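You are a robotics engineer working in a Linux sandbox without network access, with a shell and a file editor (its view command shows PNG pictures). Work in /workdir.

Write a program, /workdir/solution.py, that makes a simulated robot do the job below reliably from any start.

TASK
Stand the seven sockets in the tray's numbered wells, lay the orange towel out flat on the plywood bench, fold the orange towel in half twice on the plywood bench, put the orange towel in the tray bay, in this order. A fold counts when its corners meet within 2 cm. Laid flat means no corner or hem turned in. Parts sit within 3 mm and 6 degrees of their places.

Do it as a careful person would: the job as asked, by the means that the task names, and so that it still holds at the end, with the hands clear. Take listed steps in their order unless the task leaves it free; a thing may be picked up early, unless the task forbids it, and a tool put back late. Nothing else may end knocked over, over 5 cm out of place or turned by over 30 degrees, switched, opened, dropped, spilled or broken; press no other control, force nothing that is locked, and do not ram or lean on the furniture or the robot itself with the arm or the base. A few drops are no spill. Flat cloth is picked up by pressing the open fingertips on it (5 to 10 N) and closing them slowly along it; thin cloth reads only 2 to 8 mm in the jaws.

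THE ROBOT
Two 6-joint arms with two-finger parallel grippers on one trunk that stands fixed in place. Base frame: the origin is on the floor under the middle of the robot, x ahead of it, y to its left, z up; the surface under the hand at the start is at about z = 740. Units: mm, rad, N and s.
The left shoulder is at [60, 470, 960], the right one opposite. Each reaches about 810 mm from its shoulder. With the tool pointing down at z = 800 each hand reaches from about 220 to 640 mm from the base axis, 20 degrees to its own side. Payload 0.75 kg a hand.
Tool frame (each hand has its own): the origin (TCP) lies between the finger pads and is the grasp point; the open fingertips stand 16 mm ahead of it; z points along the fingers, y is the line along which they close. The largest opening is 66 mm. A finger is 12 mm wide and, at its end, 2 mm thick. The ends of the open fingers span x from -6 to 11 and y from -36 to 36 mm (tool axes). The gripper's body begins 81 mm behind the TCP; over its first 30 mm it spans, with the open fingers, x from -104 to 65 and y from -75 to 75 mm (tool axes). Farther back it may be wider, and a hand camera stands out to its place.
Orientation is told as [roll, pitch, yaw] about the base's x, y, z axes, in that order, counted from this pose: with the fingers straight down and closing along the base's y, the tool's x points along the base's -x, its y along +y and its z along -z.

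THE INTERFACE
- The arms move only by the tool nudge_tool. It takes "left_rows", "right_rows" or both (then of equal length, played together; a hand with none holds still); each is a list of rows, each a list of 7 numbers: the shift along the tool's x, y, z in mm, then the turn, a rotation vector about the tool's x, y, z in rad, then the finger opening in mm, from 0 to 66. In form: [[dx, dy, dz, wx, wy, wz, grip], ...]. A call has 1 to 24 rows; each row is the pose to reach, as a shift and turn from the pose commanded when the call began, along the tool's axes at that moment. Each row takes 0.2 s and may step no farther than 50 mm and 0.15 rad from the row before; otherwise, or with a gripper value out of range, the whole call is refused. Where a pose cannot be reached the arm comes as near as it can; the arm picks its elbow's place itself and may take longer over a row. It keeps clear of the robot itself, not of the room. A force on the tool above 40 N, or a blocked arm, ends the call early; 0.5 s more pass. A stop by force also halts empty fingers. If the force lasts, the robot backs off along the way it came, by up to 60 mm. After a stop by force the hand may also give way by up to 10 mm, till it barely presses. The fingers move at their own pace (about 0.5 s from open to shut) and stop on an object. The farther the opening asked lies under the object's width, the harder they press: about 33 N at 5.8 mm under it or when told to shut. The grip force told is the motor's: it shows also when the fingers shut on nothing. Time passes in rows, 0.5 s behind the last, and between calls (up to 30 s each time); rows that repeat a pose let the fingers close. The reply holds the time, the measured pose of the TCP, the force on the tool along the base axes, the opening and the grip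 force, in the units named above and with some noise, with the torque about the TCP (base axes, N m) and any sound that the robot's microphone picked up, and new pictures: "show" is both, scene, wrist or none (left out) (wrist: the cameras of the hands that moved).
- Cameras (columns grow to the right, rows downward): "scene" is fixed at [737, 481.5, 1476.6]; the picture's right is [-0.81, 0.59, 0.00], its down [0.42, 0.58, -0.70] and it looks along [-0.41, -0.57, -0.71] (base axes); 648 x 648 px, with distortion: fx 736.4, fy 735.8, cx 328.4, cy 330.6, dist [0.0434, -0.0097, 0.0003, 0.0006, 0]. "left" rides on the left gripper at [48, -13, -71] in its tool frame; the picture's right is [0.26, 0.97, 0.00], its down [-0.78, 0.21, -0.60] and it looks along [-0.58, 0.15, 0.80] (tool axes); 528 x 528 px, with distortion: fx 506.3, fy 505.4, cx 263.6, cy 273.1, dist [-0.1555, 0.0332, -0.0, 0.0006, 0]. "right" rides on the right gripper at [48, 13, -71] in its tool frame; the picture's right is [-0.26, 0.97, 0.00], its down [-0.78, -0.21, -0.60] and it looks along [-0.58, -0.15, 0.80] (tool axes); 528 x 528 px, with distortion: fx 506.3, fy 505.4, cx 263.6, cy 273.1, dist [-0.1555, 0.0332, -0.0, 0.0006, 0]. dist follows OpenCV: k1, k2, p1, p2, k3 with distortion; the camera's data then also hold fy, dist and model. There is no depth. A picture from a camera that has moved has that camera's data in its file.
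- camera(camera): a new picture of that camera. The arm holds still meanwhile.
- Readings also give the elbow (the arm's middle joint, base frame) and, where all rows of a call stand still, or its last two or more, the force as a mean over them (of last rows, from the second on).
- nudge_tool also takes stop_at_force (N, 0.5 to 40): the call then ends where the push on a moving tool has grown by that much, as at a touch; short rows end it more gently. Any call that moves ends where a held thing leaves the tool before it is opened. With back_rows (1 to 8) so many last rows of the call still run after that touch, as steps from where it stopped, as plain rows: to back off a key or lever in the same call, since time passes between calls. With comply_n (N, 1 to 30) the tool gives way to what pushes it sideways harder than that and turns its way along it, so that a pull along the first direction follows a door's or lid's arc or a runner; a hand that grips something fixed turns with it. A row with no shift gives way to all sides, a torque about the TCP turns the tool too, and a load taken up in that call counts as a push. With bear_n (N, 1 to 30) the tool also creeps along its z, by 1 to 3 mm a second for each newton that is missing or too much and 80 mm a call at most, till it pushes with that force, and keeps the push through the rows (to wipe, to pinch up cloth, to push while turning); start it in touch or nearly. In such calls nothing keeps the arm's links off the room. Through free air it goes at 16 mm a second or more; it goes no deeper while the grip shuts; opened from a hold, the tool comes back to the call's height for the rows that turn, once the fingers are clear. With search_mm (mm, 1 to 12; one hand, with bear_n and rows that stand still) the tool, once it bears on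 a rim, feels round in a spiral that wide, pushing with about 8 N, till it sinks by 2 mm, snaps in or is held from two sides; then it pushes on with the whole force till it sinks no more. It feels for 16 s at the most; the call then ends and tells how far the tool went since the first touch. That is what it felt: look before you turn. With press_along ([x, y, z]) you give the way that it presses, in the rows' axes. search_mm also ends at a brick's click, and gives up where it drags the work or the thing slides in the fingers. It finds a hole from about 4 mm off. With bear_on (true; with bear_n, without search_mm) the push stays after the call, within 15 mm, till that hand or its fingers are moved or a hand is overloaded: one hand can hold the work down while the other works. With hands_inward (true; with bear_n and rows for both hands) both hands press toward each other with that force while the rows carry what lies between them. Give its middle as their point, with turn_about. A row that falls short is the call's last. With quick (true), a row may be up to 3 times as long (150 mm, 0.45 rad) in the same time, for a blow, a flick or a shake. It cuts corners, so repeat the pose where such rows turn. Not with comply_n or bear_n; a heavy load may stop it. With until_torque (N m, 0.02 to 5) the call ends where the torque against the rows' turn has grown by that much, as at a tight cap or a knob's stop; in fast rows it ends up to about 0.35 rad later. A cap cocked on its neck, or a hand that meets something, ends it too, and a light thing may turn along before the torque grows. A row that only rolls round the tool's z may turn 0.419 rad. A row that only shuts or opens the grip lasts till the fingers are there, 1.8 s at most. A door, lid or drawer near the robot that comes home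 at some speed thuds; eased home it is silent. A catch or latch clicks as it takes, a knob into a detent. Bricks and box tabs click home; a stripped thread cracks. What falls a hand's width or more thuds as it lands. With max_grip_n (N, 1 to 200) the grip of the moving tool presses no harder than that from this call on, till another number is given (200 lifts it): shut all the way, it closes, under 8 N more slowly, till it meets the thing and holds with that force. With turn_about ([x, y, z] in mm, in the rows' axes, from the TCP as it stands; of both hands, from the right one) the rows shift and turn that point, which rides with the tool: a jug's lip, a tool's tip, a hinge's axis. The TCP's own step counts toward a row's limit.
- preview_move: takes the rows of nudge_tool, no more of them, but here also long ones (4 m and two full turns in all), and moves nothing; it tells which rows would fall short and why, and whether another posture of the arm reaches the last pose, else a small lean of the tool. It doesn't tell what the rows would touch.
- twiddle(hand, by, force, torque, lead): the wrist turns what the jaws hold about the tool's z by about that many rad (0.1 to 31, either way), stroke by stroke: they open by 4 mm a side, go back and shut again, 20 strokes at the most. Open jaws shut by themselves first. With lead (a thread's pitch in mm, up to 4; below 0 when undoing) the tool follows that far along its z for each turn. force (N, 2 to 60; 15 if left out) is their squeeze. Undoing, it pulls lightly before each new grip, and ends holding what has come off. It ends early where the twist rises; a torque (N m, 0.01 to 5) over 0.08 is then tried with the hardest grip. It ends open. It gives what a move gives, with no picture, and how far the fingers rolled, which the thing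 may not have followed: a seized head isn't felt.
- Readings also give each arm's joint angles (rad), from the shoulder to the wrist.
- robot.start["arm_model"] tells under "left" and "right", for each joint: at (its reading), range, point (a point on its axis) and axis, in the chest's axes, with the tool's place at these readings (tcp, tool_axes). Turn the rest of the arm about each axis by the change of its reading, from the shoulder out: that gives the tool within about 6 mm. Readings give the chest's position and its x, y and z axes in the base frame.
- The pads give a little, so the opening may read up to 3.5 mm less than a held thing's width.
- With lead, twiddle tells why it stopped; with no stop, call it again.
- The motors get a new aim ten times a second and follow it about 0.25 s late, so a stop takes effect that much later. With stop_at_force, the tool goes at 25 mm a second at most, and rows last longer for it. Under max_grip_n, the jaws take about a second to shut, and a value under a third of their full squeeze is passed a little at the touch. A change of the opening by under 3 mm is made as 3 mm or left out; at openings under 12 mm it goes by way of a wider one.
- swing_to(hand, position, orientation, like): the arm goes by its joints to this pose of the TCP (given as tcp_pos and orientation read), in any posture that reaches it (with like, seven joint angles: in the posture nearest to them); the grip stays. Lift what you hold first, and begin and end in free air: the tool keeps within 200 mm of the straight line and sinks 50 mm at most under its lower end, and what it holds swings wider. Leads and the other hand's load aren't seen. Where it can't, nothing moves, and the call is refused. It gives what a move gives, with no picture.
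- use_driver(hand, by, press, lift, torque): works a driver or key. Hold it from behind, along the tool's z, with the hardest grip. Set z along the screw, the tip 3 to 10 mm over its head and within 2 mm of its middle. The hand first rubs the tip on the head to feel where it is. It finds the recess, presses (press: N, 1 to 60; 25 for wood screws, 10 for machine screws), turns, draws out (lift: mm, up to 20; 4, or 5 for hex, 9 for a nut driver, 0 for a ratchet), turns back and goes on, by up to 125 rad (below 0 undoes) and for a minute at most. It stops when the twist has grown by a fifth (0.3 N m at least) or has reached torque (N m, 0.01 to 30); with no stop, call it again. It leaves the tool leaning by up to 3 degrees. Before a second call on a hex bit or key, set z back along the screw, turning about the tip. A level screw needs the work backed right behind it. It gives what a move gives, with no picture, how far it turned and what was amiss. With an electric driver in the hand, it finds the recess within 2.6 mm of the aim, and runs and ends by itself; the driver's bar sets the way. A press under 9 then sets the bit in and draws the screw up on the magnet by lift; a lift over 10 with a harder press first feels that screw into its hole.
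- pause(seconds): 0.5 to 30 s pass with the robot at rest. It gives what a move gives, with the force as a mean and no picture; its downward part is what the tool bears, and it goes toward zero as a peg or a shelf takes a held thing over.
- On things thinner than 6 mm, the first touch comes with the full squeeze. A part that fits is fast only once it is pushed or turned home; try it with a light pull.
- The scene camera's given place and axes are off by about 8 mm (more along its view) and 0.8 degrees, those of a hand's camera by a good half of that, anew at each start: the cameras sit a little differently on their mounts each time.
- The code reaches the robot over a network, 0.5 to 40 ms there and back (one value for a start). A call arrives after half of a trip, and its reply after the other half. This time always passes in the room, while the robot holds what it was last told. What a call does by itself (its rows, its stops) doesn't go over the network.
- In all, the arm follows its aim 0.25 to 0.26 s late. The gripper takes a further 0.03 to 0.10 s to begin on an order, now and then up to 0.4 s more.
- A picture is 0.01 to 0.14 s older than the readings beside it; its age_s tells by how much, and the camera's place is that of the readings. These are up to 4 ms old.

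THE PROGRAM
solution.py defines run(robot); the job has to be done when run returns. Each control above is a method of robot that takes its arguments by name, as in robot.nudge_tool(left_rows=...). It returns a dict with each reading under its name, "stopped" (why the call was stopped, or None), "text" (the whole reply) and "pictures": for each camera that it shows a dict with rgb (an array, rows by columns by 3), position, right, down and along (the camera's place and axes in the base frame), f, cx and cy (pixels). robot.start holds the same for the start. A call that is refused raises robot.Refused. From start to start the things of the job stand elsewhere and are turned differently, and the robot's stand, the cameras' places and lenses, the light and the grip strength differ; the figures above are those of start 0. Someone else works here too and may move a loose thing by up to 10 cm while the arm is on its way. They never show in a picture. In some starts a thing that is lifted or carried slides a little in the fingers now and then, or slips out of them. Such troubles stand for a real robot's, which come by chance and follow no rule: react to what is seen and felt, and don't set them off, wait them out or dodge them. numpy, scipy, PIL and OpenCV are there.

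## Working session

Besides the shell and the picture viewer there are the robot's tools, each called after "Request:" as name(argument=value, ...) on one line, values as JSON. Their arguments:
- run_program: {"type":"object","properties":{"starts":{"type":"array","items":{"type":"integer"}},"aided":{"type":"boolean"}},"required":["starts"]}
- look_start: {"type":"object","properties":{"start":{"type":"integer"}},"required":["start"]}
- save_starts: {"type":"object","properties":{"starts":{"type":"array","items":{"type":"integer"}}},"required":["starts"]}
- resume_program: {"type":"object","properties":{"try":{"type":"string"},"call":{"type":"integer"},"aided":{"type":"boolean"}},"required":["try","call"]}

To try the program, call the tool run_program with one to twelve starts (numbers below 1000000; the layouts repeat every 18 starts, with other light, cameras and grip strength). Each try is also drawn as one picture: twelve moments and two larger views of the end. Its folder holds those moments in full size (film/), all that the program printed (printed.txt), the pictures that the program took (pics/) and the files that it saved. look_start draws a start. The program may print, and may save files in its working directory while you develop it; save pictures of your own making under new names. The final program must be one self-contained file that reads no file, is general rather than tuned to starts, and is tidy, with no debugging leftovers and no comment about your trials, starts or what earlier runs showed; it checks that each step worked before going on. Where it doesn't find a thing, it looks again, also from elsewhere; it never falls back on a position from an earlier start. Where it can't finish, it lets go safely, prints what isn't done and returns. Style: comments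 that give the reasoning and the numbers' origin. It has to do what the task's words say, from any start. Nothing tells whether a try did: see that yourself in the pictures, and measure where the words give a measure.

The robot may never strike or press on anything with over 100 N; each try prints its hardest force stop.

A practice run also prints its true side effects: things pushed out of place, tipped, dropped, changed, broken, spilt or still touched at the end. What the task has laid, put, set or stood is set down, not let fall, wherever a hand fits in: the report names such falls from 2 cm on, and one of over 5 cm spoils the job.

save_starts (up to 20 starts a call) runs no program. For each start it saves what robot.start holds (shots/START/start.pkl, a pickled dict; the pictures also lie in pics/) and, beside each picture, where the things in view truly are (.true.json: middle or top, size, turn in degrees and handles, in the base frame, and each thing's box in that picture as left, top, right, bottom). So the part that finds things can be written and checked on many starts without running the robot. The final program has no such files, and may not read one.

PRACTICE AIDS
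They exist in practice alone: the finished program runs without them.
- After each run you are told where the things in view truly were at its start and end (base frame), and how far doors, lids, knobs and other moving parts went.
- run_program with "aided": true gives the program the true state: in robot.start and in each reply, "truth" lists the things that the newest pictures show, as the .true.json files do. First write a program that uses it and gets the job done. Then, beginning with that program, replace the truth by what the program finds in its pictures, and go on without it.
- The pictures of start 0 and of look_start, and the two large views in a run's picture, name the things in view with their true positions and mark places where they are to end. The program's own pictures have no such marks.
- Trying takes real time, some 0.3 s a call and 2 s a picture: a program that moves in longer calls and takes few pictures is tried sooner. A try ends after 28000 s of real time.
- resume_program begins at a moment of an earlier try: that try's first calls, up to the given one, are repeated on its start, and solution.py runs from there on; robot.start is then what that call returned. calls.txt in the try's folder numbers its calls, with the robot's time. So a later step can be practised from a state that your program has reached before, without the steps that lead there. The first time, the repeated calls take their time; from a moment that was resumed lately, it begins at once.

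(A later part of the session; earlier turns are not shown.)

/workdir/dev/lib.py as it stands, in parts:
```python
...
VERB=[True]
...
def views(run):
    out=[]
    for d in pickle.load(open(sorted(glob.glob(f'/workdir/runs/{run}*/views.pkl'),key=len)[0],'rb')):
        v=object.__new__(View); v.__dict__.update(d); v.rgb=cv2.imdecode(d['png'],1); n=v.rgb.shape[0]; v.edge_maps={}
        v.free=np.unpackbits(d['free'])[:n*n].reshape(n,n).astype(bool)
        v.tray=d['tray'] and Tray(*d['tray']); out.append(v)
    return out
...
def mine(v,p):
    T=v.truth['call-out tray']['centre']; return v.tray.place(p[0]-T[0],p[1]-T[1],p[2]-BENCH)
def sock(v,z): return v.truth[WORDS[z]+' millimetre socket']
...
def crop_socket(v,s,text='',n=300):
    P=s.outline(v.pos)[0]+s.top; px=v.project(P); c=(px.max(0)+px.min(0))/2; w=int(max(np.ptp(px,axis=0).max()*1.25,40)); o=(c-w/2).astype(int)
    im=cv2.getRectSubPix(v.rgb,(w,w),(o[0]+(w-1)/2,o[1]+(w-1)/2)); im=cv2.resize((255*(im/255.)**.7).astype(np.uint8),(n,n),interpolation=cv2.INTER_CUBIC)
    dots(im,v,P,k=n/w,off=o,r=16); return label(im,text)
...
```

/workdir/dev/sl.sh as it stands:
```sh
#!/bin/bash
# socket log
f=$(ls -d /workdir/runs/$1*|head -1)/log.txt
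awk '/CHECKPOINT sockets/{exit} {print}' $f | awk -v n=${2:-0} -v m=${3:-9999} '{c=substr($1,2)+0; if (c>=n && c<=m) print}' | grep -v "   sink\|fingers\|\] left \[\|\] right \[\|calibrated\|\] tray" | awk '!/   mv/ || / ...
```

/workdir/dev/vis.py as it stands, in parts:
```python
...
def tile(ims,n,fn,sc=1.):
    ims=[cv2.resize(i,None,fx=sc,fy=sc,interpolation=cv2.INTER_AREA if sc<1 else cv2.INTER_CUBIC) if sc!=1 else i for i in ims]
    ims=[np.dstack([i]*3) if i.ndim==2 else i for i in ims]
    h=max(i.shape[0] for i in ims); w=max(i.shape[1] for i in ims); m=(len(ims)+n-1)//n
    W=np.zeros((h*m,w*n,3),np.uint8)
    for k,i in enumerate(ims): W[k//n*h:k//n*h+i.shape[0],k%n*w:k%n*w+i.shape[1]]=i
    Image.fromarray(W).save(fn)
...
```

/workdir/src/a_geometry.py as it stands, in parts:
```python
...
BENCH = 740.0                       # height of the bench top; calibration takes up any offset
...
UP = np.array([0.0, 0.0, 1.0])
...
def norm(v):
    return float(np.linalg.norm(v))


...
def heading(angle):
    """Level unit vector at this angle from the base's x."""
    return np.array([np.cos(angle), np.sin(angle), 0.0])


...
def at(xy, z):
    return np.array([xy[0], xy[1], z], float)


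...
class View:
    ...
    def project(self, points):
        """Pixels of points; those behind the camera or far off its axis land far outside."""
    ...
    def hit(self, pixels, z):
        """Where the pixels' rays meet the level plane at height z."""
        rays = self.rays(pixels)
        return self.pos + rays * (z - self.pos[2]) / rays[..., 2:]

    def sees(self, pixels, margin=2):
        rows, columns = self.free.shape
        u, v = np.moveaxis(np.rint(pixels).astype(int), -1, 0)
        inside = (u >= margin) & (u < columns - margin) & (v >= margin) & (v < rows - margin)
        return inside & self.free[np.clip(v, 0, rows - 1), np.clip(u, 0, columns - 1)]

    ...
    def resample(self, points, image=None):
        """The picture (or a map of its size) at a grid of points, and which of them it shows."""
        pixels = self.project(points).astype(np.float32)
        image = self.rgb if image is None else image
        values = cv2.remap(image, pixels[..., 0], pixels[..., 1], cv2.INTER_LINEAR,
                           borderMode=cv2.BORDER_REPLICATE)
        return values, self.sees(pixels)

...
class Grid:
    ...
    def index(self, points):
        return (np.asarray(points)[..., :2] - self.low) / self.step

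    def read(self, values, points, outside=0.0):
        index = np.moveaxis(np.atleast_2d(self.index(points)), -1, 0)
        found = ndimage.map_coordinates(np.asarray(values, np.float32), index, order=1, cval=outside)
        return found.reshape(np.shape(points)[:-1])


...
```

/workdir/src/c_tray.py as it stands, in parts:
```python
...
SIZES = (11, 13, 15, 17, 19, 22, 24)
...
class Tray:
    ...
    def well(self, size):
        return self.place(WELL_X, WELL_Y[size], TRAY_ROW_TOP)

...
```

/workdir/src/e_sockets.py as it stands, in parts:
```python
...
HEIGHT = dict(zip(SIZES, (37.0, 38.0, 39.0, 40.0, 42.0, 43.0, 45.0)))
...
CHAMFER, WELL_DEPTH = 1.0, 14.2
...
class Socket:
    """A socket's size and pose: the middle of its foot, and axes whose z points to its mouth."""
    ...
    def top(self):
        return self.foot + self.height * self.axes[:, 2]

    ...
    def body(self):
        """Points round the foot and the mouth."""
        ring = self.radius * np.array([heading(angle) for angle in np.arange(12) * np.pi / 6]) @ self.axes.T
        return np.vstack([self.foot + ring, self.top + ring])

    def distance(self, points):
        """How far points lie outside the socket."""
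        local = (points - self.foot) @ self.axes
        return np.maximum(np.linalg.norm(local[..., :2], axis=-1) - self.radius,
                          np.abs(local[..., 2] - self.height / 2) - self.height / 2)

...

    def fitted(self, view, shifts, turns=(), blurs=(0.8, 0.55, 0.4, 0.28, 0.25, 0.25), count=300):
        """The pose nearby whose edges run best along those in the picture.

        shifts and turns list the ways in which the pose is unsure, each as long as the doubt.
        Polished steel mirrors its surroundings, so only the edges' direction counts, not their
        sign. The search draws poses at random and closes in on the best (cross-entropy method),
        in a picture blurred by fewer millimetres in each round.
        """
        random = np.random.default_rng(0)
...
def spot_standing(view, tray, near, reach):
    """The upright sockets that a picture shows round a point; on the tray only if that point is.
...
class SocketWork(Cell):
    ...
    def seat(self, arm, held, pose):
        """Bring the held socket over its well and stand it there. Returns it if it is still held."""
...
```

View /tmp/o.png

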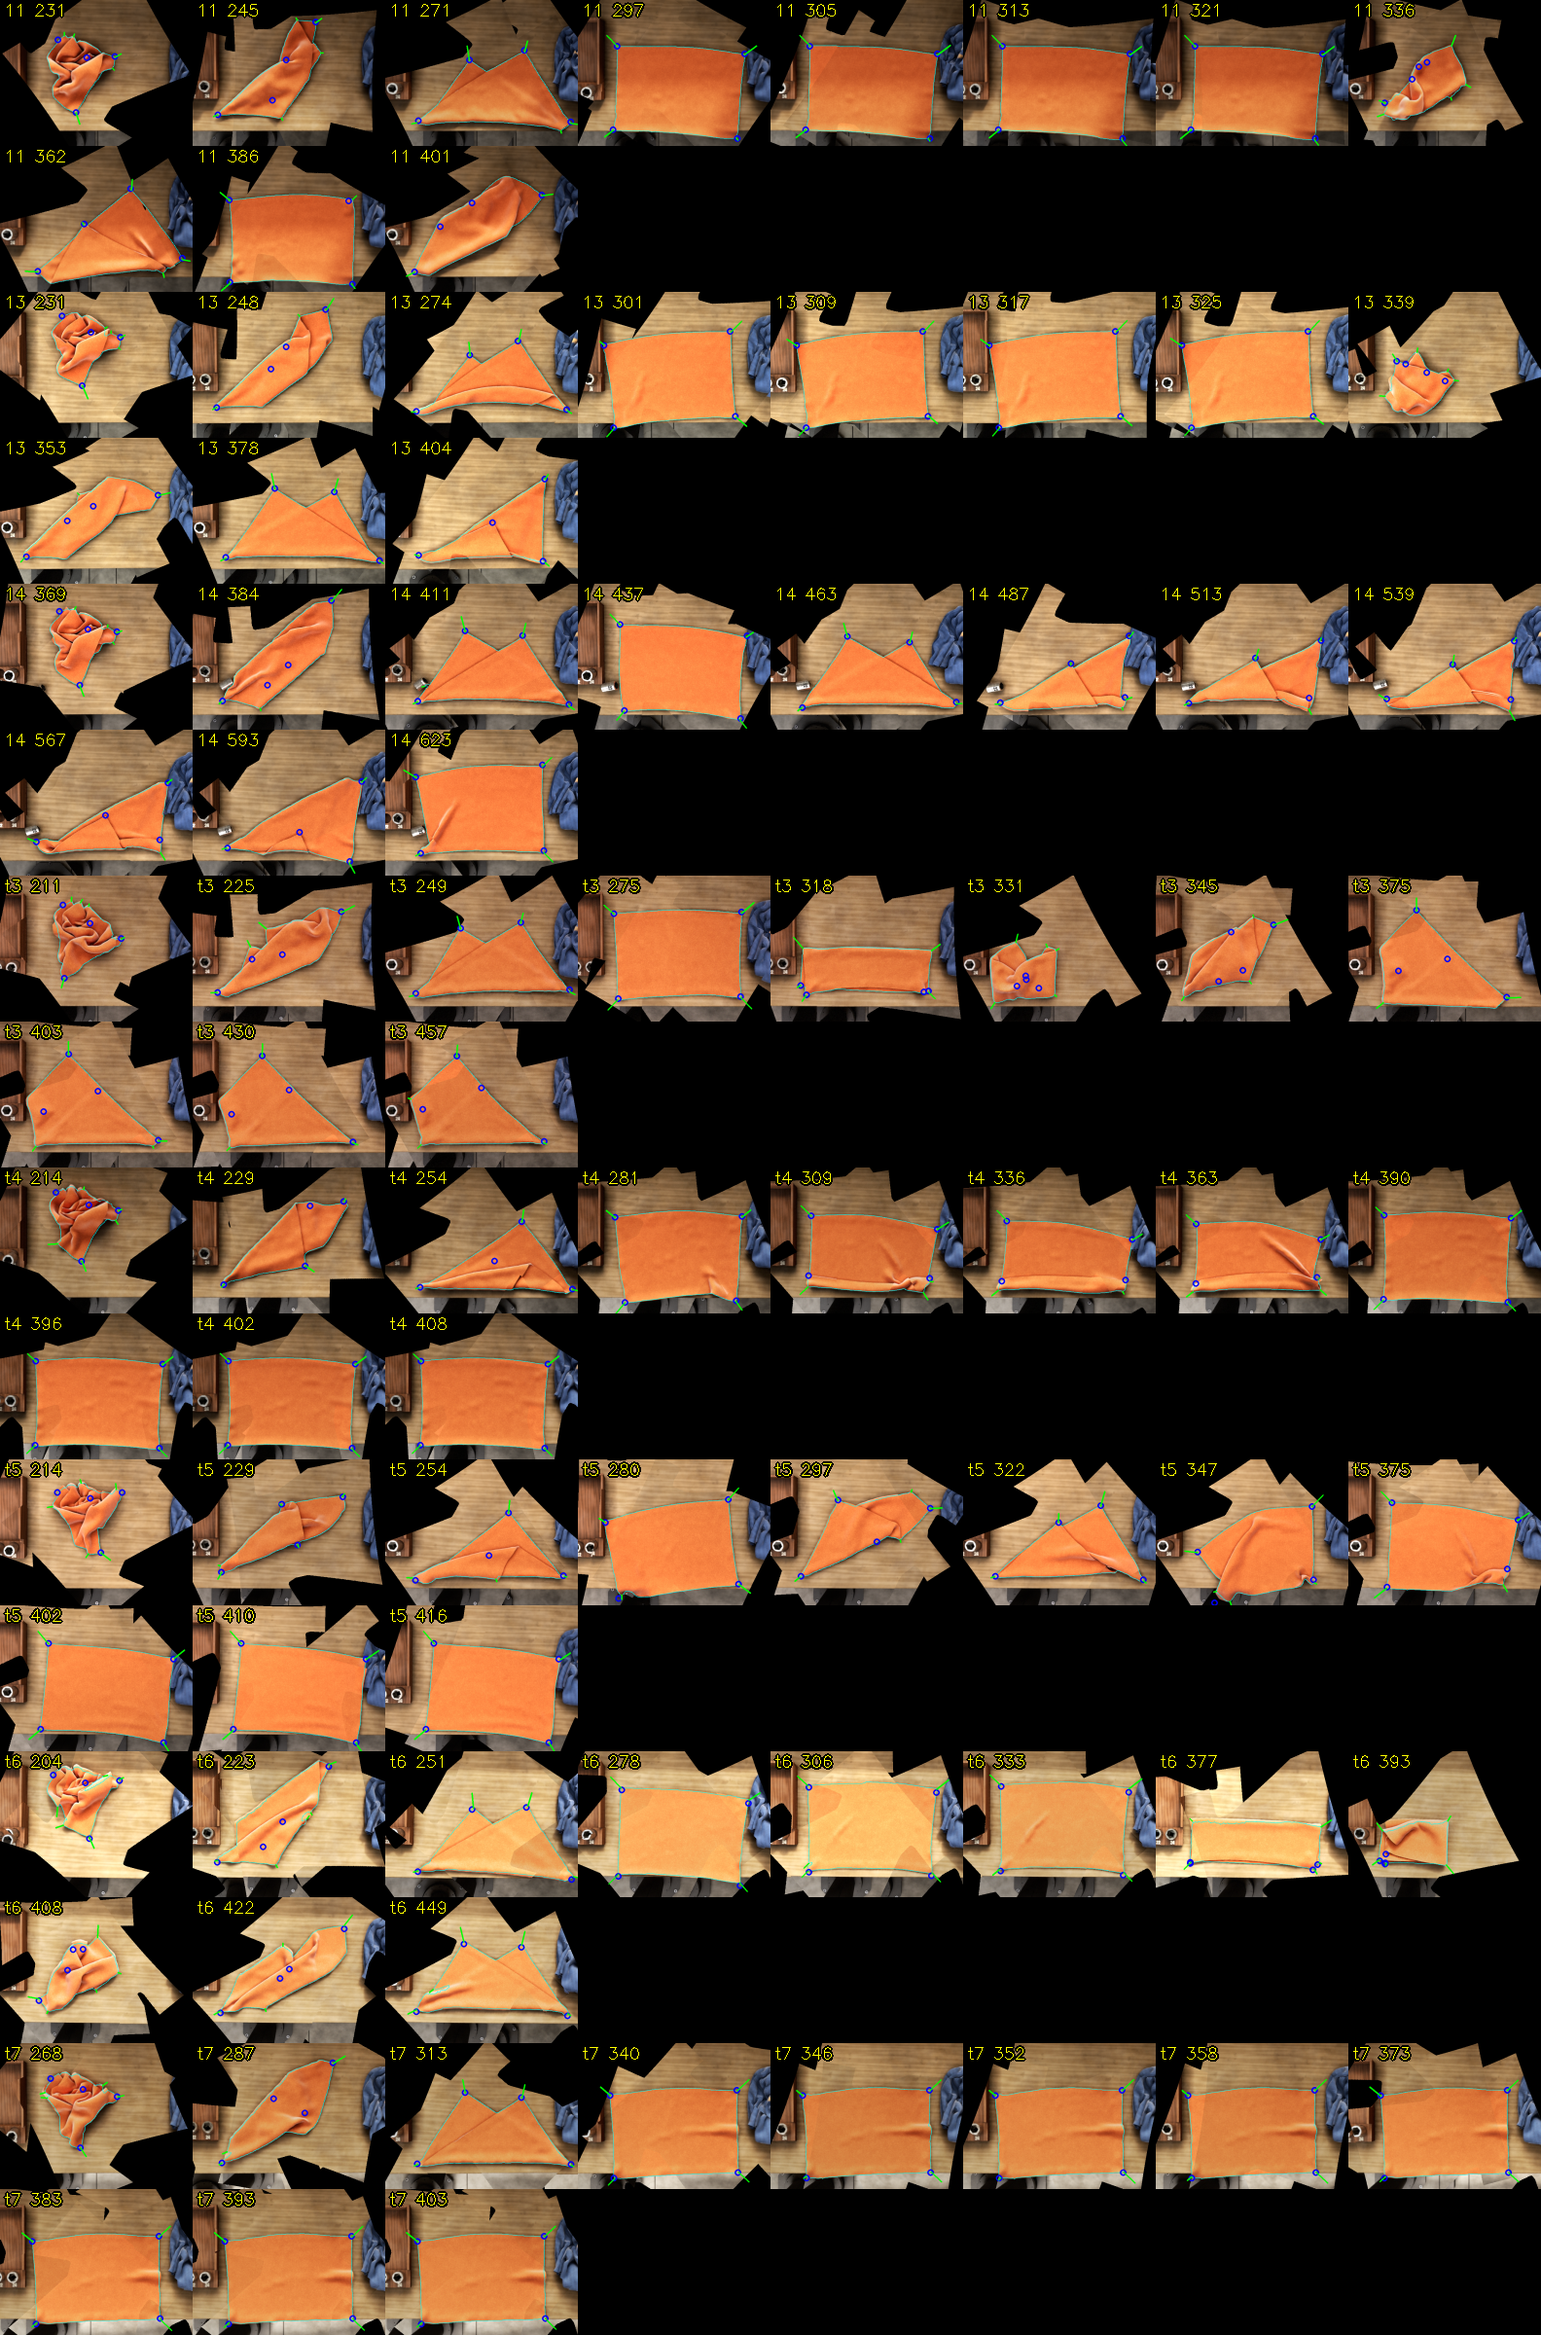

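```bash
cd /workdir/runs && for s in 20 31 21; do echo == $s; grep "TOWEL \(f1\|f2\|st\|flat\|RESULT\)\|PARAMS\|corners\|f2 goal\|fits 217\|fits 434 145\|fits 434.00 145" 039_start$s/log.txt | cut -c1-230; done; grep -h "swung" 039_*/log.txt | awk '{print $5}' | sort | uniq -c
```

```text
== 20
[213 260s] PARAMS {'hold': 66}
[217 267s] fits 217.00 145.00 [-138.7   78.9   11.6   74.6] 29.20 1.11
[240 341s] fits 434.00 145.00 [  57.1 -110.4   58.6  -97.2] 74.32 0.83
[301 473s] TOWEL flat [[322, 470, 3], [33, 457, 10], [45, 38, 5], [336, 33, 3]] open 0.95 top 751.00 tips [[35, -372, 275], [250, 119, 341]] [65.9, 65.9]
[322 520s] TOWEL f1 drawn [[46, 450, 7], [120, 460, 104], [114, 32, 108], [62, 17, 8]] open 0.54 top 857.00 tips [[124, 45, 95], [125, 451, 91]] [3.0, 3.0]
[325 522s] corners [[55, 20, 4], [43, 451, 4]]
[328 523s] corners [[58, 18, 4], [43, 451, 4]]
[330 524s] TOWEL f1 over [[40, 449, 7], [47, 445, 23], [62, 15, 31], [62, 17, 7]] open 0.51 top 777.00 tips [[71, 26, 16], [52, 436, 10]] [3.0, 3.0]
[333 532s] TOWEL f1 released [[41, 447, 6], [40, 436, 15], [64, 19, 26], [62, 17, 7]] open 0.51 top 766.00 tips [[73, 21, 82], [48, 440, 76]] [30.2, 30.2]
[342 556s] fits 434.00 145.00 [-1.8 -4.6  0.5 -6.3] 7.93 1.02
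[343 556s] TOWEL RESULT1 [[41, 447, 6], [40, 436, 15], [64, 19, 26], [62, 17, 7]] open 0.51 top 766.00 tips [[36, -373, 268], [111, 410, 343]] [65.9, 65.9]
[354 576s] TOWEL f2 pinched [[59, 451, 14], [57, 444, 18], [65, 21, 26], [62, 20, 7]] open 0.49 top 769.00 tips [[36, -373, 269], [109, 425, 5]] [65.9, 7.4]
[354 576s] f2 goal [[64, 14, 0], [40, 445, 0], [180, 454, 0], [203, 21, 0], [109, 425, 0], [125, 41, 0]]
[358 582s] TOWEL f2 over [[78, 39, 44], [72, 15, 33], [67, 13, 19], [61, 17, 7]] open 0.26 top 787.00 tips [[36, -373, 269], [125, 42, 19]] [65.9, 4.6]
[361 585s] TOWEL f2 released [[68, 25, 22], [60, 15, 17], [64, 17, 11], [58, 21, 5]] open 0.27 top 782.00 tips [[36, -373, 269], [120, 43, 68]] [65.9, 29.8]
[365 591s] fits 217.00 145.00 [ 5.4  9.1 -8.8 -1.3] 5.02 1.07
[366 591s] TOWEL RESULT2 [[68, 25, 22], [60, 15, 17], [64, 17, 11], [58, 21, 5]] open 0.27 top 782.00 tips [[36, -373, 269], [143, 45, 335]] [65.9, 65.8]
[378 612s] TOWEL st pinched [[83, 50, 38], [76, 40, 39], [75, 37, 28], [74, 31, 11]] open 0.24 top 782.00 tips [[106, 54, 10], [34, 422, 271]] [9.4, 65.8]
[382 622s] TOWEL st over [[249, -218, 58], [243, -226, 68], [242, -234, 55], [240, -242, 47]] open 0.25 top 808.00 tips [[276, -226, 36], [34, 422, 271]] [8.5, 65.8]
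[385 625s] TOWEL st released [[237, -247, 31], [234, -264, 25], [237, -263, 18], [226, -258, 13]] open 0.27 top 785.00 tips [[272, -229, 85], [33, 422, 271]] [40.3, 65.8]
[389 632s] fits 217.00 145.00 [  1.5  11.8  -5.2 -17.3] 17.07 1.08
[390 632s] TOWEL RESULT3 [[237, -247, 31], [234, -264, 25], [237, -263, 18], [226, -258, 13]] open 0.27 top 785.00 tips [[333, -283, 341], [33, 422, 271]] [65.9, 65.8]
[406 671s] PARAMS {'hold': 48}
[411 680s] fits 217.00 145.00 [-13.   20.2 -64.2  -9.9] 25.61 0.92
[444 762s] fits 434.00 145.00 [ 10.9  -1.2  27.2 -45.9] 58.43 1.15
[475 831s] fits 434.00 145.00 [  88.3  132.7 -232.9  119.6] 49.72 1.06
[504 887s] fits 434.00 145.00 [   7.2   96.2   39.5 -138.6] 20.91 0.80
[637 1187s] fits 434.00 145.00 [  80.1   67.  -187.7  128.8] 32.09 1.04
[668 1259s] fits 434.00 145.00 [  86.2   81.7 -189.   122.5] 23.78 1.12
[698 1320s] fits 434.00 145.00 [  89.9  145.3 -228.9  127.7] 46.71 1.19
[727 1385s] fits 434.00 145.00 [ -20.9  105.1   29.3 -117.7] 45.23 0.91
[773 1500s] fits 434.00 145.00 [ -20.8   63.8   26.6 -122.3] 46.19 0.84
[791 1546s] fits 434.00 145.00 [-24.6 -69.8  11.4 -60.4] 59.47 0.87
== 31
[214 270s] PARAMS {'hold': 48}
[218 277s] fits 217.00 145.00 [-17.  -41.1  -6.5  43. ] 41.56 1.06
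[235 314s] fits 434.00 145.00 [  77.6   18.4   -4.5 -123.8] 68.14 1.01
[264 377s] fits 434.00 145.00 [  88.1   68.6 -200.7  140.2] 28.48 1.17
[293 447s] fits 434.00 145.00 [  94.   117.6 -220.   144.1] 34.61 1.19
[322 511s] fits 434.00 145.00 [  97.6  146.1 -237.2  146.9] 46.87 1.20
[354 575s] TOWEL flat [[332, 451, 3], [41, 457, 9], [23, 33, 3], [317, 13, 3]] open 1.00 top 750.00 tips [[83, -469, 268], [284, 58, 352]] [65.5, 65.8]
[377 636s] TOWEL f1 drawn [[52, 454, 6], [119, 460, 103], [110, 28, 107], [59, 21, 12]] open 0.51 top 866.00 tips [[122, 47, 107], [126, 450, 95]] [3.8, 2.9]
[380 638s] corners [[55, 21, 4], [47, 453, 4]]
[383 639s] corners [[56, 20, 4], [48, 453, 4]]
[385 640s] TOWEL f1 over [[44, 452, 6], [52, 445, 19], [57, 12, 23], [57, 19, 10]] open 0.49 top 777.00 tips [[69, 31, 17], [59, 435, 12]] [3.8, 2.9]
[388 648s] TOWEL f1 released [[44, 450, 6], [49, 439, 14], [34, 27, 13], [57, 19, 8]] open 0.50 top 761.00 tips [[67, 21, 61], [53, 437, 80]] [30.0, 30.2]
[393 658s] fits 434.00 145.00 [-6.4 -0.9  0.7 10.7] 13.04 1.03
[394 658s] TOWEL RESULT1 [[44, 450, 6], [49, 439, 14], [34, 27, 12], [57, 19, 8]] open 0.50 top 761.00 tips [[80, -469, 268], [169, 431, 353]] [66.0, 66.0]
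[406 679s] TOWEL f2 pinched [[56, 421, 12], [68, 430, 34], [35, 27, 11], [57, 19, 8]] open 0.49 top 774.00 tips [[79, -470, 268], [93, 428, 5]] [66.0, 6.0]
[406 679s] f2 goal [[34, 23, 0], [44, 450, 0], [188, 453, 0], [189, 18, 0], [93, 428, 0], [77, 46, 0]]
[410 685s] TOWEL f2 over [[42, 60, 28], [47, 43, 46], [35, 23, 7], [58, 17, 9]] open 0.26 top 793.00 tips [[79, -470, 268], [77, 46, 18]] [66.0, 4.3]
[413 693s] TOWEL f2 released [[35, 51, 18], [40, 16, 13], [32, 27, 5], [56, 20, 4]] open 0.26 top 779.00 tips [[79, -470, 268], [76, 45, 77]] [66.0, 29.8]
[417 698s] fits 217.00 145.00 [ 7.4  7.7 -4.4  6.3] 8.29 1.11
[418 698s] TOWEL RESULT2 [[35, 51, 18], [40, 16, 13], [32, 27, 5], [56, 20, 4]] open 0.26 top 779.00 tips [[79, -470, 268], [165, 24, 349]] [66.0, 65.8]
[430 722s] TOWEL st pinched [[45, 47, 19], [56, 21, 22], [46, 27, 7], [73, 31, 8]] open 0.25 top 782.00 tips [[110, 58, 9], [71, 324, 270]] [8.6, 65.8]
[434 732s] TOWEL st over [[212, -231, 56], [216, -243, 68], [208, -246, 51], [250, -246, 14]] open 0.24 top 808.00 tips [[275, -226, 38], [71, 324, 271]] [8.2, 65.8]
[437 735s] TOWEL st released [[200, -240, 25], [204, -261, 22], [197, -256, 13], [214, -258, 12]] open 0.26 top 790.00 tips [[275, -227, 88], [71, 325, 271]] [40.3, 65.8]
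[439 740s] fits 217.00 145.00 [13.4  8.7  2.  -0.3] 8.07 1.12
[440 740s] TOWEL RESULT3 [[200, -240, 25], [204, -261, 22], [197, -256, 13], [214, -258, 12]] open 0.26 top 789.00 tips [[257, -153, 322], [71, 325, 271]] [66.0, 65.8]
[457 781s] PARAMS {'hold': 66}
[462 790s] fits 217.00 145.00 [-51.7 -55.2   3.9  97.1] 35.01 1.08
[502 890s] fits 434.00 145.00 [-53.9 108.5   6.1 -98. ] 34.09 0.85
[542 988s] fits 434.00 145.00 [  39.8   -0.5    4.3 -133.7] 66.61 0.81
[558 1033s] fits 434.00 145.00 [  80.4 -134.2   67.6  -98.9] 68.38 0.91
[591 1108s] fits 434.00 145.00 [  65.   126.7  -29.9 -114.9] 50.65 0.82
[637 1208s] fits 434.00 145.00 [  19.7  -35.2    0.  -125.6] 74.83 0.86
[665 1272s] fits 434.00 145.00 [  77.7  104.4 -250.9  131.1] 30.63 0.94
[692 1324s] fits 434.00 145.00 [  77.3  151.1 -249.5  115. ] 35.55 0.96
[736 1419s] fits 434.00 145.00 [ -30.    18.6   59.3 -138.7] 78.65 0.97
== 21
[192 244s] PARAMS {'hold': 66}
[196 251s] fits 217.00 145.00 [  19.7   43.3 -112.2   70.7] 18.57 1.12
[239 344s] fits 434.00 145.00 [  97.   139.9 -197.6   91.5] 31.30 1.19
[311 510s] fits 434.00 145.00 [  71.3 -117.7   -9.7   -4.3] 68.77 0.89
[338 569s] fits 434.00 145.00 [  -7.3  123.2   60.9 -133.2] 21.27 0.90
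[380 670s] fits 434.00 145.00 [  62.1  141.7 -221.3  120.3] 37.41 1.07
[395 709s] fits 434.00 145.00 [   1.4   -1.3    8.8 -141.5] 83.21 0.88
[467 868s] fits 434.00 145.00 [  94.7  116.5 -234.3  139.7] 37.54 1.19
[554 1060s] TOWEL flat [[340, 454, 3], [50, 460, 3], [36, 37, 10], [327, 15, 4]] open 0.98 top 753.00 tips [[78, -422, 268], [255, 137, 351]] [66.0, 66.0]
[577 1111s] TOWEL f1 drawn [[55, 451, 8], [121, 460, 107], [113, 34, 115], [78, 17, 3]] open 0.49 top 866.00 tips [[123, 47, 104], [126, 449, 98]] [3.2, 3.1]
[580 1113s] corners [[75, 19, 4], [53, 453, 4]]
[583 1114s] corners [[76, 20, 4], [52, 453, 4]]
[585 1115s] TOWEL f1 over [[55, 451, 8], [58, 446, 20], [78, 21, 28], [78, 17, 3]] open 0.48 top 775.00 tips [[87, 32, 14], [63, 435, 12]] [3.2, 3.1]
[588 1124s] TOWEL f1 released [[55, 451, 5], [49, 443, 9], [52, 36, 20], [78, 17, 3]] open 0.49 top 775.00 tips [[89, 23, 62], [56, 437, 77]] [30.6, 30.4]
[597 1147s] fits 434.00 145.00 [-27.5  -4.2  -3.8   2.1] 21.42 0.96
[598 1147s] TOWEL RESULT1 [[55, 451, 5], [49, 443, 9], [50, 39, 18], [78, 17, 3]] open 0.49 top 774.00 tips [[77, -421, 274], [158, 446, 358]] [66.0, 66.0]
[619 1197s] fits 217.00 145.00 [-32.6 -16.9 -61.7  91.3] 22.67 1.07
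[635 1236s] fits 434.00 145.00 [ -38.8  -65.9 -137.5   35.6] 35.24 0.85
[660 1296s] fits 217.00 145.00 [224.9  94.1  55.8 -69.1] 44.33 1.15
[676 1332s] fits 434.00 145.00 [ -25.1   22.7 -113.8  -67.9] 59.91 0.87
    163 270
```

```bash
cd /workdir/dev && for s in 18 19; do echo == $s; ./sl.sh 039_start$s 38 9999 150 | grep -v "in hand\|pick miss\|close (" | head -60; grep SOCKETS ../runs/039_start$s/log.txt; done
```

```text
== 18
[38 70s] survey [334.2 251.5 770. ] [(15, ([297.8, 208.8]), (0.71), 0), (22, ([312. , 259.6]), (0.76), 0)]
[40 73s] patch [256. 108.] [12. 62.] [(13, 0.36), (13, 0.4)]
[40 73s] survey [334.4 91.5 770. ] [(15, ([297.8, 208.8]), (0.71), 0), (22, ([312. , 259.6]), (0.76), 0), (11, ([331. , 23.3]), (0.65), 0), (17, ([328
[43 79s] patch [256. 108.] [12. 62.] [(13, 0.36), (13, 0.4)]
[43 79s] survey [334.6 -68.5 770. ] [(15, ([297.8, 208.8]), (0.71), 0), (22, ([312. , 259.6]), (0.76), 0), (17, ([328.4, 150.5]), (0.74), 0), (19, ([3
[45 82s] survey [334.8 -228.5 770. ] [(15, ([297.8, 208.8]), (0.71), 0), (22, ([312. , 259.6]), (0.76), 0), (17, ([328.4, 150.5]), (0.74), 0), (19, ([
[45 82s] TRANSFER 24 [317.3 -84.2 739.9] [0. 0. 1.] to [405.5 10.4 748. ] [0. 0. 1.] left
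[75 116s] check 24 0.72 [-0. 0.5 -2.2] 1.04
[75 116s] TRANSFER 17 [328.4 150.5 739.9] [0. 0. 1.] to [404.2 139.9 748. ] [0. 0. 1.] left
[96 139s] check 17 0.73 [-0.4 0.3 -1.4] 1.93
[96 139s] TRANSFER 11 [331.1 21.7 739.9] [0. 0. 1.] to [405.1 242. 748. ] [0. 0. 1.] left
[119 164s] check 11 0.71 [-0.5 0.9 -0.6] 1.15
[119 164s] TRANSFER 22 [312. 259.6 739.9] [0. 0. 1.] to [405.9 56.6 748. ] [0. 0. 1.] left
[141 188s] check 22 0.72 [-0.9 1.6 -0.9] 1.25
[141 188s] TRANSFER 19 [319.3 71.2 739.9] [0. 0. 1.] to [404.5 99.9 748. ] [0. 0. 1.] left
[164 211s] check 19 0.71 [-1.4 1.3 -0.2] 1.08
[164 211s] TRANSFER 15 [297.8 208.8 740. ] [0. 0. 1.] to [405.5 178. 748. ] [0. 0. 1.] left
[175 227s] review 92 [0.1 0.5 0. ]
[175 227s] check 17 0.80 [-1.1 0.5 1.1] 2.97
[175 227s] check 19 0.79 [-0.9 0.8 0.4] 1.70
[175 227s] check 22 0.81 [-1. 1.6 1.7] 0.88
[175 227s] check 24 0.77 [-1.1 1.6 1.3] 2.30
[175 227s] check 11 0.69 [-0.8 1.2 -0.6] 5.31
[175 227s] check 13 0.56 [0.1 -6.5 -6.9] 3.70
[175 227s] check 15 0.40 [-0.5 -4. -5.9] 2.50
[177 229s] review 90 [0.9 0.7 0. ]
[177 229s] check 13 0.70 [0.5 -1.5 0.7] 3.59
[177 229s] check 15 0.61 [-0.1 0.3 1.3] 0.41
[180 234s] SOCKETS 11:1.7/0 13:445.8/0 15:135.1/0 17:1.8/0 19:1.8/0 22:2.0/0 24:1.7/0 [503.0, 124.0, 760.0] -90.00
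[745 1525s] SOCKETS 11:1.7/0 13:561.1/90 15:135.1/0 17:1.8/0 19:1.8/0 22:2.0/0 24:1.7/0 [503.0, 124.0, 760.0] -90.00
== 19
[38 69s] survey [334.1 32.3 770. ] [(15, ([280.3, 425.4]), (0.71), 0), (17, ([328.5, 287.3]), (0.75), 0), (13, ([278.8, 318.4]), (0.73), 0), (22, ([33
[38 69s] TRANSFER 19 [373.4 12.7 739.7] [0. 0. 1.] to [407.9 199.5 748. ] [0. 0. 1.] left
[59 95s] check 19 0.73 [-0.9 1.4 -0.7] 0.83
[59 95s] TRANSFER 24 [310.3 50.8 740. ] [0. 0. 1.] to [406.6 110.3 748. ] [0. 0. 1.] left
[82 119s] check 24 0.71 [0. 0.7 -1.3] 1.64
[82 119s] TRANSFER 17 [328.5 287.3 740. ] [0. 0. 1.] to [409.8 239.9 748. ] [0. 0. 1.] left
[104 142s] check 17 0.74 [0.7 0.7 -0.6] 1.75
[104 142s] TRANSFER 22 [333.9 210.2 739.8] [0. 0. 1.] to [406.7 157.3 748. ] [0. 0. 1.] left
[106 145s] close None
[108 149s] review 83 [1.6 -1.3 0. ]
[108 149s] check 17 0.82 [2.4 -0.6 0.6] 1.55
[108 149s] check 19 0.81 [0.9 -0.7 1.2] 0.53
[108 149s] check 22 0.63 [-0.1 -1.3 -3. ] 0.66
[108 149s] check 24 0.78 [0.6 0.3 1.6] 4.05
[108 149s] check 11 0.00 [0. 0. 0.] 0.02
[108 149s] check 13 0.01 [-0.1 -0.6 -0.4] 0.59
[108 149s] check 15 0.28 [1.4 -3.8 -8.5] 4.28
[110 151s] review 143 [-0.8 -1. 0. ]
[110 151s] check 11 0.61 [-0.6 -3.1 -6.2] 5.85
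[110 151s] check 13 0.72 [-1. -3.4 1. ] 3.59
[110 151s] check 15 0.62 [-1.1 -1.7 1.7] 0.20
[112 153s] patch [260. 371.] [59. 11.] [(11, 0.09), (11, 0.1)]
[112 153s] patch [312. 114.] [32. 31.] [(11, 0.36), (11, 0.41), (11, 0.42), (11, 0.44)]
[112 153s] survey [333.9 210.2 770. ] []
[114 156s] patch [260. 371.] [59. 11.] [(11, 0.09), (11, 0.1)]
[114 156s] patch [312. 114.] [32. 31.] [(11, 0.36), (11, 0.41), (11, 0.42), (11, 0.44)]
[114 156s] survey [339.2 353.2 770. ] []
[116 159s] patch [260. 371.] [59. 11.] [(11, 0.09), (11, 0.1)]
[116 159s] patch [312. 114.] [32. 31.] [(11, 0.36), (11, 0.41), (11, 0.42), (11, 0.44)]
[116 159s] patch [260. 358.] [47. 11.] [(11, 0.07), (11, 0.1)]
[116 159s] patch [313. 115.] [32. 31.] [(11, 0.33), (11, 0.4), (11, 0.51), (11, 0.41)]
[116 159s] survey [336.4 193.2 770. ] [(11, ([329.4, 119.6]), (0.51), 1)]
[118 166s] mouth 11 [0.14, 0.2] 0.60
[120 171s] mouth 11 [0.18, 0.16] -0.70
[122 173s] review 42 [0.4 -0.9 0. ]
[122 173s] check 17 0.82 [1.9 -0.5 -0.9] 1.75
[122 173s] check 19 0.84 [0.4 -1. 0.7] 4.54
[122 173s] check 22 0.65 [0.1 -1.3 -3.7] 0.44
[122 173s] check 24 0.77 [0.3 0.2 1. ] 3.23
[122 173s] check 11 0.06 [0.7 2.3 2.2] 1.92
[122 173s] check 13 0.15 [0.6 2.4 2.8] 1.05
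[122 173s] check 15 0.18 [1.8 -2.8 -2.5] 5.36
[124 175s] review 73 [-1.3 -1.6 0. ]
[124 175s] check 11 0.59 [-0.8 -3.4 -4.8] 5.67
[124 175s] check 13 0.72 [-1.1 -3.6 1.2] 3.68
[124 175s] check 15 0.63 [-1.3 -2.1 1.6] 0.57
[127 180s] SOCKETS 11:501.9/0 13:131.5/0 15:196.8/0 17:1.8/0 19:1.8/0 22:98.8/0 24:1.7/0 [502.0, 223.0, 760.0] -90.00
[704 1520s] SOCKETS 11:635.1/90 13:131.5/0 15:196.8/0 17:1.8/0 19:1.8/0 22:98.8/0 24:1.7/0 [502.0, 223.0, 760.0] -90.00
```

```bash
cd /workdir/dev && cat > e_seat.py <<'EOF'
from lib import *
VERB[0]=False
def steel(s, view):
    ang=np.arange(24)*np.pi/12
    r=(s.radius-CHAMFER+0.55*s.size)/2
    P=s.top+r*np.c_[np.cos(ang),np.sin(ang),0*ang]@s.axes.T
    rgb,seen=view.resample(P[None]); rgb=rgb[0][seen[0]].astype(float)+8
    if len(rgb)<6: return None
    ref=np.median(view.rgb[view.free].astype(float)+8,0)
    return np.median(np.log(rgb[:,0]/rgb[:,2])), np.median(rgb[:,2])/ref[2], np.log(ref[0]/ref[2]), len(rgb)
rows=[]; ims=[]
import os
for run in sorted(glob.glob('/workdir/runs/03[69]_*')):
    run=os.path.basename(run)
    for v in views(run):
        if v.tag not in ('review_wells','transfer'): continue
        for z in SIZES:
            w=Socket(z, v.tray.well(z)-WELL_DEPTH*UP)
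            if not v.sees(v.project(w.top[None]))[0]: continue
            t=sock(v,z); true=norm(mine(v,t['centre'])-w.middle)<5
            if v.tag=='transfer' and not true and np.random.rand()<0.5: continue
            s=w.fitted(v, np.diag([1.5,1.5,2]), 0.03*np.eye(3)[:2])
            st=steel(s,v)
            if st is None: continue
            rows.append((run,v.call,v.tag,z,true,s.score,norm(s.top-w.top),*st))
pickle.dump(rows,open('/tmp/seat.pkl','wb'))
for tag in ('review_wells','transfer'):
  for true in (True,False):
    A=np.array([r[5:] for r in rows if r[4]==true and r[2]==tag and (true or (r[5]>0.45 and r[6]<8))],float)
    print(tag,true,len(A))
    A=np.c_[A,A[:,2]/A[:,4]]
    print(np.percentile(A,[0,2,10,50,90,98,100],axis=0))
EOF
time python3 e_seat.py
```

```text
review_wells True 223
[[ 0.38  0.17  0.    1.06  0.58 12.    0.  ]
 [ 0.51  0.39  0.    1.22  0.59 16.44  0.  ]
 [ 0.7   0.65  0.02  1.32  0.64 24.    0.03]
 [ 0.8   1.44  0.11  1.83  0.69 24.    0.16]
 [ 0.83  2.7   0.23  3.4   0.79 24.    0.32]
 [ 0.85  4.36  0.36  3.88  0.8  24.    0.44]
 [ 0.86  5.74  0.4   4.39  0.88 24.    0.5 ]]
review_wells False 51
[[ 0.47  0.95  0.46  0.11  0.55 24.    0.82]
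 [ 0.49  1.36  0.47  0.13  0.55 24.    0.82]
 [ 0.56  1.73  0.55  0.15  0.56 24.    0.9 ]
 [ 0.65  3.71  0.83  0.19  0.69 24.    1.23]
 [ 0.71  6.14  1.15  0.24  0.75 24.    1.64]
 [ 0.73  7.62  1.27  0.29  0.78 24.    1.74]
 [ 0.74  7.7   1.32  0.47  0.78 24.    1.8 ]]
transfer True 149
[[ 0.26  0.48  0.    0.75  0.62 10.    0.  ]
 [ 0.31  0.63  0.01  0.92  0.62 12.    0.02]
 [ 0.45  0.92  0.06  1.09  0.65 17.8   0.08]
 [ 0.69  1.56  0.19  1.58  0.81 24.    0.23]
 [ 0.74  2.32  0.31  2.53  0.92 24.    0.37]
 [ 0.76  2.92  0.41  3.49  0.97 24.    0.43]
 [ 0.78  3.83  0.45  3.72  0.97 24.    0.47]]
transfer False 0Traceback (most recent call last):
  File "/workdir/dev/e_seat.py", line 31, in <module>
    A=np.c_[A,A[:,2]/A[:,4]]
              ~^^^^^
IndexError: too many indices for array: array is 1-dimensional, but 2 were indexed

real	0m47.716s
user	0m46.276s
sys	0m1.524s
```

```bash
cd /workdir && cp -r src src_bak_1745 && python3 - <<'EOF'
import re
p='src/e_sockets.py'; s=open(p).read()
s=s.replace('''    def fitted(self, view, shifts,''','''    def gleams(self, view):
        """True if the rim round the mouth shows as bright grey steel, unlike wood or an empty well.

        Against the picture's median, steel has under 0.5 of the warmth and over 0.75 of the blue;
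        an empty well, whose edges fit nearly as well, has over 0.8 and under 0.5.
        """
        ring = np.array([[heading(k * np.pi / 12) for k in range(24)]]) @ self.axes.T
        rim, seen = view.resample(self.top + (self.radius - CHAMFER + 0.55 * self.size) / 2 * ring)
        if seen.sum() < 6:
            return False
        (red, _, blue), (usual_red, _, usual_blue) = (np.median(rgb + 8.0, 0) for rgb in (rim[seen], view.rgb[view.free][::50]))
        return np.log(red / blue) < 0.65 * np.log(usual_red / usual_blue) and blue > 0.6 * usual_blue

    def fitted(self, view, shifts,''')
open(p,'w').write(s)
EOF
cd dev && cat > e_spot.py <<'EOF'
from lib import *
import os, collections
VERB[0]=False
cnt=collections.Counter(); ims=[]
for run in sorted(glob.glob('/workdir/runs/039_*'))[int(sys.argv[1])::2]:
    run=os.path.basename(run)
    for v in views(run):
        if v.tag not in ('survey','close_look'): continue
        T={z:mine(v,sock(v,z)['centre']) for z in SIZES}
        if v.tag=='survey': near=v.hit(v.centre+[0,-0.12*v.focal[1]],770); reach=190
        else:
            arm=v.poses[v.cam]; aim=arm[0]-arm[1][:,2]*(arm[0][2]-760)/arm[1][2,2]; near=at(aim,740); reach=45
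        for s in spot_standing(v,v.tray,near,reach):
            z=min(SIZES,key=lambda z:norm(T[z]-s.middle)); d=norm(T[z]-s.middle)
            kind='false' if d>12 else 'ok' if z==s.size else 'size'
            g=bool(s.gleams(v)); cnt[v.tag,kind,g]+=1
            if kind!='ok' or not g:
                px=v.project(s.top[None])[0]
                print(run,v.call,v.tag,kind,g,s.size,z,round(d,1),round(float(s.score),2),s.foot.round(),px.round(),round(norm(v.pos-s.top)))
                ims.append(crop_socket(v,s,f'{run[-2:]} {v.call} {kind} {int(g)} {s.size}/{z} {s.score:.2f}',220))
print(cnt); tile(ims,7,f'/tmp/o{sys.argv[1]}.png')
EOF
(python3 e_spot.py 0 > /tmp/a0.txt & python3 e_spot.py 1 > /tmp/a1.txt; wait); cat /tmp/a0.txt /tmp/a1.txt
```

```text
039_start20 37 survey size True 17 19 1.6 0.64 [333.   5. 740.] [210. 137.] 326
039_start25 40 survey size False 11 17 1.9 0.67 [292. 152. 740.] [284. 146.] 330
039_start32 32 survey size True 11 13 2.0 0.58 [387. 185. 740.] [ 84. 208.] 340
Counter({('survey', 'ok', True): 64, ('close_look', 'ok', True): 42, ('survey', 'size', True): 2, ('survey', 'size', False): 1})
039_start27 36 survey size True 11 13 3.1 0.71 [360.  16. 740.] [221. 234.] 328
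039_start27 46 survey size True 11 13 3.1 0.64 [360.  16. 740.] [105. 256.] 335
039_start27 48 survey false False 11 15 99.3 0.53 [421. 337. 762.] [402. 229.] 306
039_start27 48 survey false False 13 15 94.0 0.57 [421. 309. 762.] [380. 187.] 303
039_start27 48 survey false False 19 19 115.6 0.54 [421. 212. 762.] [302.  39.] 314
039_start27 48 survey false False 15 15 96.8 0.57 [421. 279. 762.] [356. 141.] 304
039_start27 48 survey false False 17 15 109.6 0.53 [421. 246. 762.] [330.  91.] 307
Counter({('survey', 'ok', True): 68, ('close_look', 'ok', True): 32, ('survey', 'false', False): 5, ('survey', 'size', True): 2})
```

```bash
cd /workdir/dev && cat > e_size.py <<'EOF'
from lib import *
VERB[0]=False
ims=[]
for run,call,z in (('039_start20',37,19),('039_start25',40,17),('039_start32',32,13),('039_start27',36,13),('039_start27',46,13)):
    v=[v for v in views(run) if v.call==call][0]
    p=at(mine(v,sock(v,z)['centre']),BENCH); t=Socket(z,p); pixel=v.project(t.top)
    fits=[Socket(k,at(v.hit(pixel,BENCH+HEIGHT[k]),BENCH)).fitted(v,np.diag([1,1,.5]),count=200) for k in SIZES]
    print(run,call,z,[(f.size,round(float(f.score),2),int(f.gleams(v))) for f in fits], [(s.size,s.foot.round()) for s in spot_standing(v,v.tray,p,45)])
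    ims+=[crop_socket(v,fits[SIZES.index(z)],f'{z}',260)]
    ims+=[crop_socket(v,fits[SIZES.index(z)-1],f'-1',260)]
tile(ims,6,'/tmp/o.png')
EOF
python3 e_size.py
```

```text
039_start20 37 19 [(11, 0.53, 0), (13, 0.63, 0), (15, 0.61, 0), (17, 0.64, 1), (19, 0.73, 1), (22, 0.49, 1), (24, 0.38, 1)] [(17, array([333.,   5., 740.]))]
039_start25 40 17 [(11, 0.67, 0), (13, 0.67, 1), (15, 0.64, 1), (17, 0.73, 1), (19, 0.49, 1), (22, 0.35, 0), (24, 0.23, 0)] [(11, array([292., 153., 740.])), (17, array([297., 103., 740.]))]
039_start32 32 13 [(11, 0.58, 1), (13, 0.58, 1), (15, 0.4, 1), (17, 0.31, 1), (19, 0.25, 1), (22, 0.22, 0), (24, 0.09, 0)] [(13, array([386., 185., 740.]))]
039_start27 36 13 [(11, 0.71, 1), (13, 0.66, 1), (15, 0.5, 1), (17, 0.33, 0), (19, 0.25, 0), (22, 0.12, 0), (24, 0.09, 0)] [(11, array([360.,  16., 740.]))]
039_start27 46 13 [(11, 0.64, 0), (13, 0.63, 1), (15, 0.48, 1), (17, 0.35, 0), (19, 0.29, 0), (22, 0.14, 0), (24, 0.11, 0)] [(11, array([360.,  16., 740.]))]
```

View /tmp/o.png

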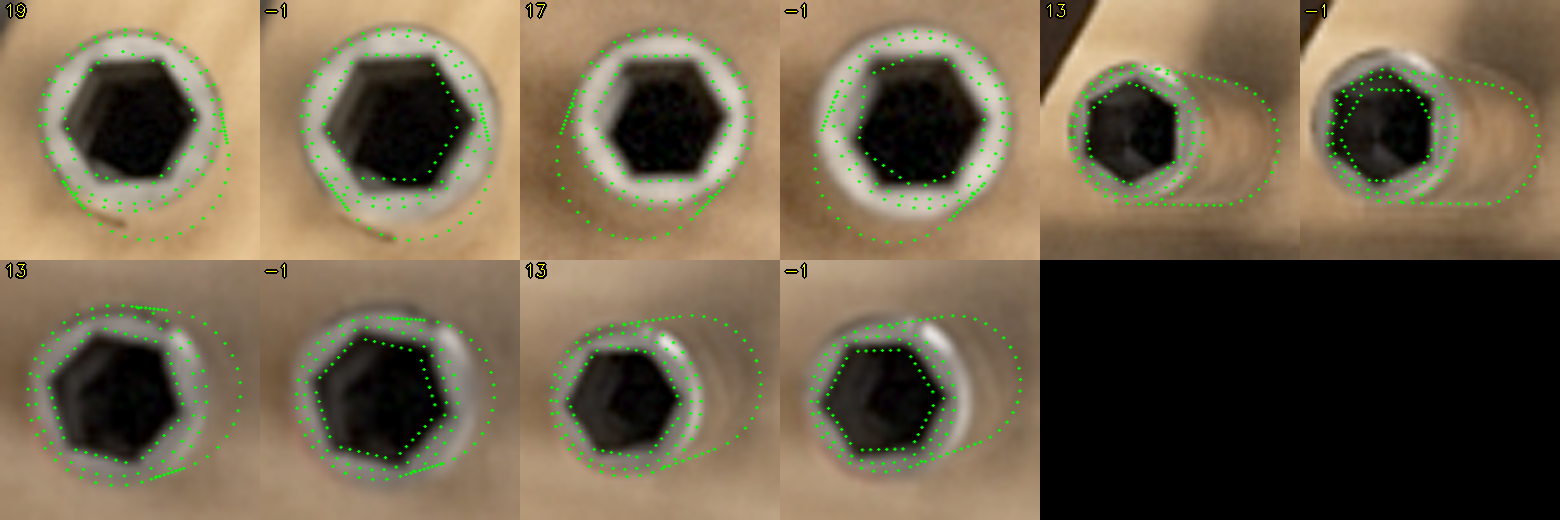

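```bash
cd /workdir/dev && cat > e_size2.py <<'EOF'
from lib import *
import os
VERB[0]=False
def hole(s,view,d=0.6):
    flats=np.array([heading(k*np.pi/3) for k in range(6)])@s.axes.T
    side=np.cross(s.axes[:,2],flats)
    pts=s.top+(s.size/2+np.array([-d,d]))[:,None,None,None]*flats[:,None]+(s.size*np.array([-.17,0,.17]))[:,None]*side[:,None]
    g,_=view.resample(pts.reshape(2,-1,3)); g=g.astype(float).mean(-1)
    return np.mean((g[1]-g[0]))/max(np.percentile(g[1],75),40)
rows=[]
for run in sorted(glob.glob('/workdir/runs/03[69]_*'))[int(sys.argv[1])::2]:
    run=os.path.basename(run)
    for v in views(run):
        if v.tag not in ('survey',): continue
        for z in SIZES:
            t=sock(v,z); p=mine(v,t['centre'])
            if t.get('tilt',0)>5 or p[2]>765 or v.tray.distance(p)<0: continue
            s=Socket(z,at(p,BENCH)); pixel=v.project(s.top)
            if not v.sees(v.project(s.body()[12:])).all(): continue
            fits=[Socket(k,at(v.hit(pixel,BENCH+HEIGHT[k]),BENCH)).fitted(v,np.diag([1,1,.5]),count=200) for k in SIZES[max(SIZES.index(z)-2,0):SIZES.index(z)+2]]
            rows.append((run,v.call,z,[(f.size,float(f.score),hole(f,v),hole(f,v,0.9)) for f in fits]))
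pickle.dump(rows,open(f'/tmp/size{sys.argv[1]}.pkl','wb'))
EOF
(python3 e_size2.py 0 & python3 e_size2.py 1; wait); python3 - <<'EOF'
import pickle, numpy as np
rows=pickle.load(open('/tmp/size0.pkl','rb'))+pickle.load(open('/tmp/size1.pkl','rb'))
print(len(rows))
for col in (2,3):
  for w in (0,0.15,0.3,0.5,1):
    m=[]
    for run,call,z,f in rows:
        t=[x for x in f if x[0]==z][0]
        if t[1]<0.5: continue
        m.append(t[1]+w*t[col]-max(x[1]+w*x[col] for x in f if x[0]!=z))
    print(col,w,len(m),np.sort(m)[:8].round(2),np.median(m).round(2))
T=np.array([[x for x in f if x[0]==z][0][1:] for run,call,z,f in rows]); print(np.percentile(T,[0,2,5,10,50,90],axis=0).round(2))
EOF
```

```text
276
2 0 276 [-0.04 -0.01 -0.   -0.   -0.    0.01  0.01  0.01] 0.13
2 0.15 276 [-0.03 -0.01 -0.   -0.    0.    0.    0.01  0.01] 0.16
2 0.3 276 [-0.02 -0.01 -0.01 -0.01 -0.01 -0.01 -0.01 -0.  ] 0.17
2 0.5 276 [-0.06 -0.04 -0.03 -0.03 -0.03 -0.02 -0.02 -0.02] 0.19
2 1 276 [-0.15 -0.11 -0.1  -0.1  -0.1  -0.09 -0.08 -0.07] 0.25
3 0 276 [-0.04 -0.01 -0.   -0.   -0.    0.01  0.01  0.01] 0.13
3 0.15 276 [-0.02  0.    0.01  0.01  0.01  0.01  0.01  0.01] 0.17
3 0.3 276 [-0.02 -0.01 -0.    0.01  0.01  0.01  0.01  0.02] 0.18
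3 0.5 276 [-0.06 -0.03 -0.02 -0.01 -0.    0.01  0.01  0.02] 0.22
3 1 276 [-0.15 -0.1  -0.08 -0.07 -0.06 -0.06 -0.06 -0.03] 0.3
[[0.61 0.18 0.31]
 [0.62 0.23 0.35]
 [0.64 0.29 0.43]
 [0.66 0.35 0.48]
 [0.73 0.5  0.65]
 [0.78 0.66 0.78]]
```

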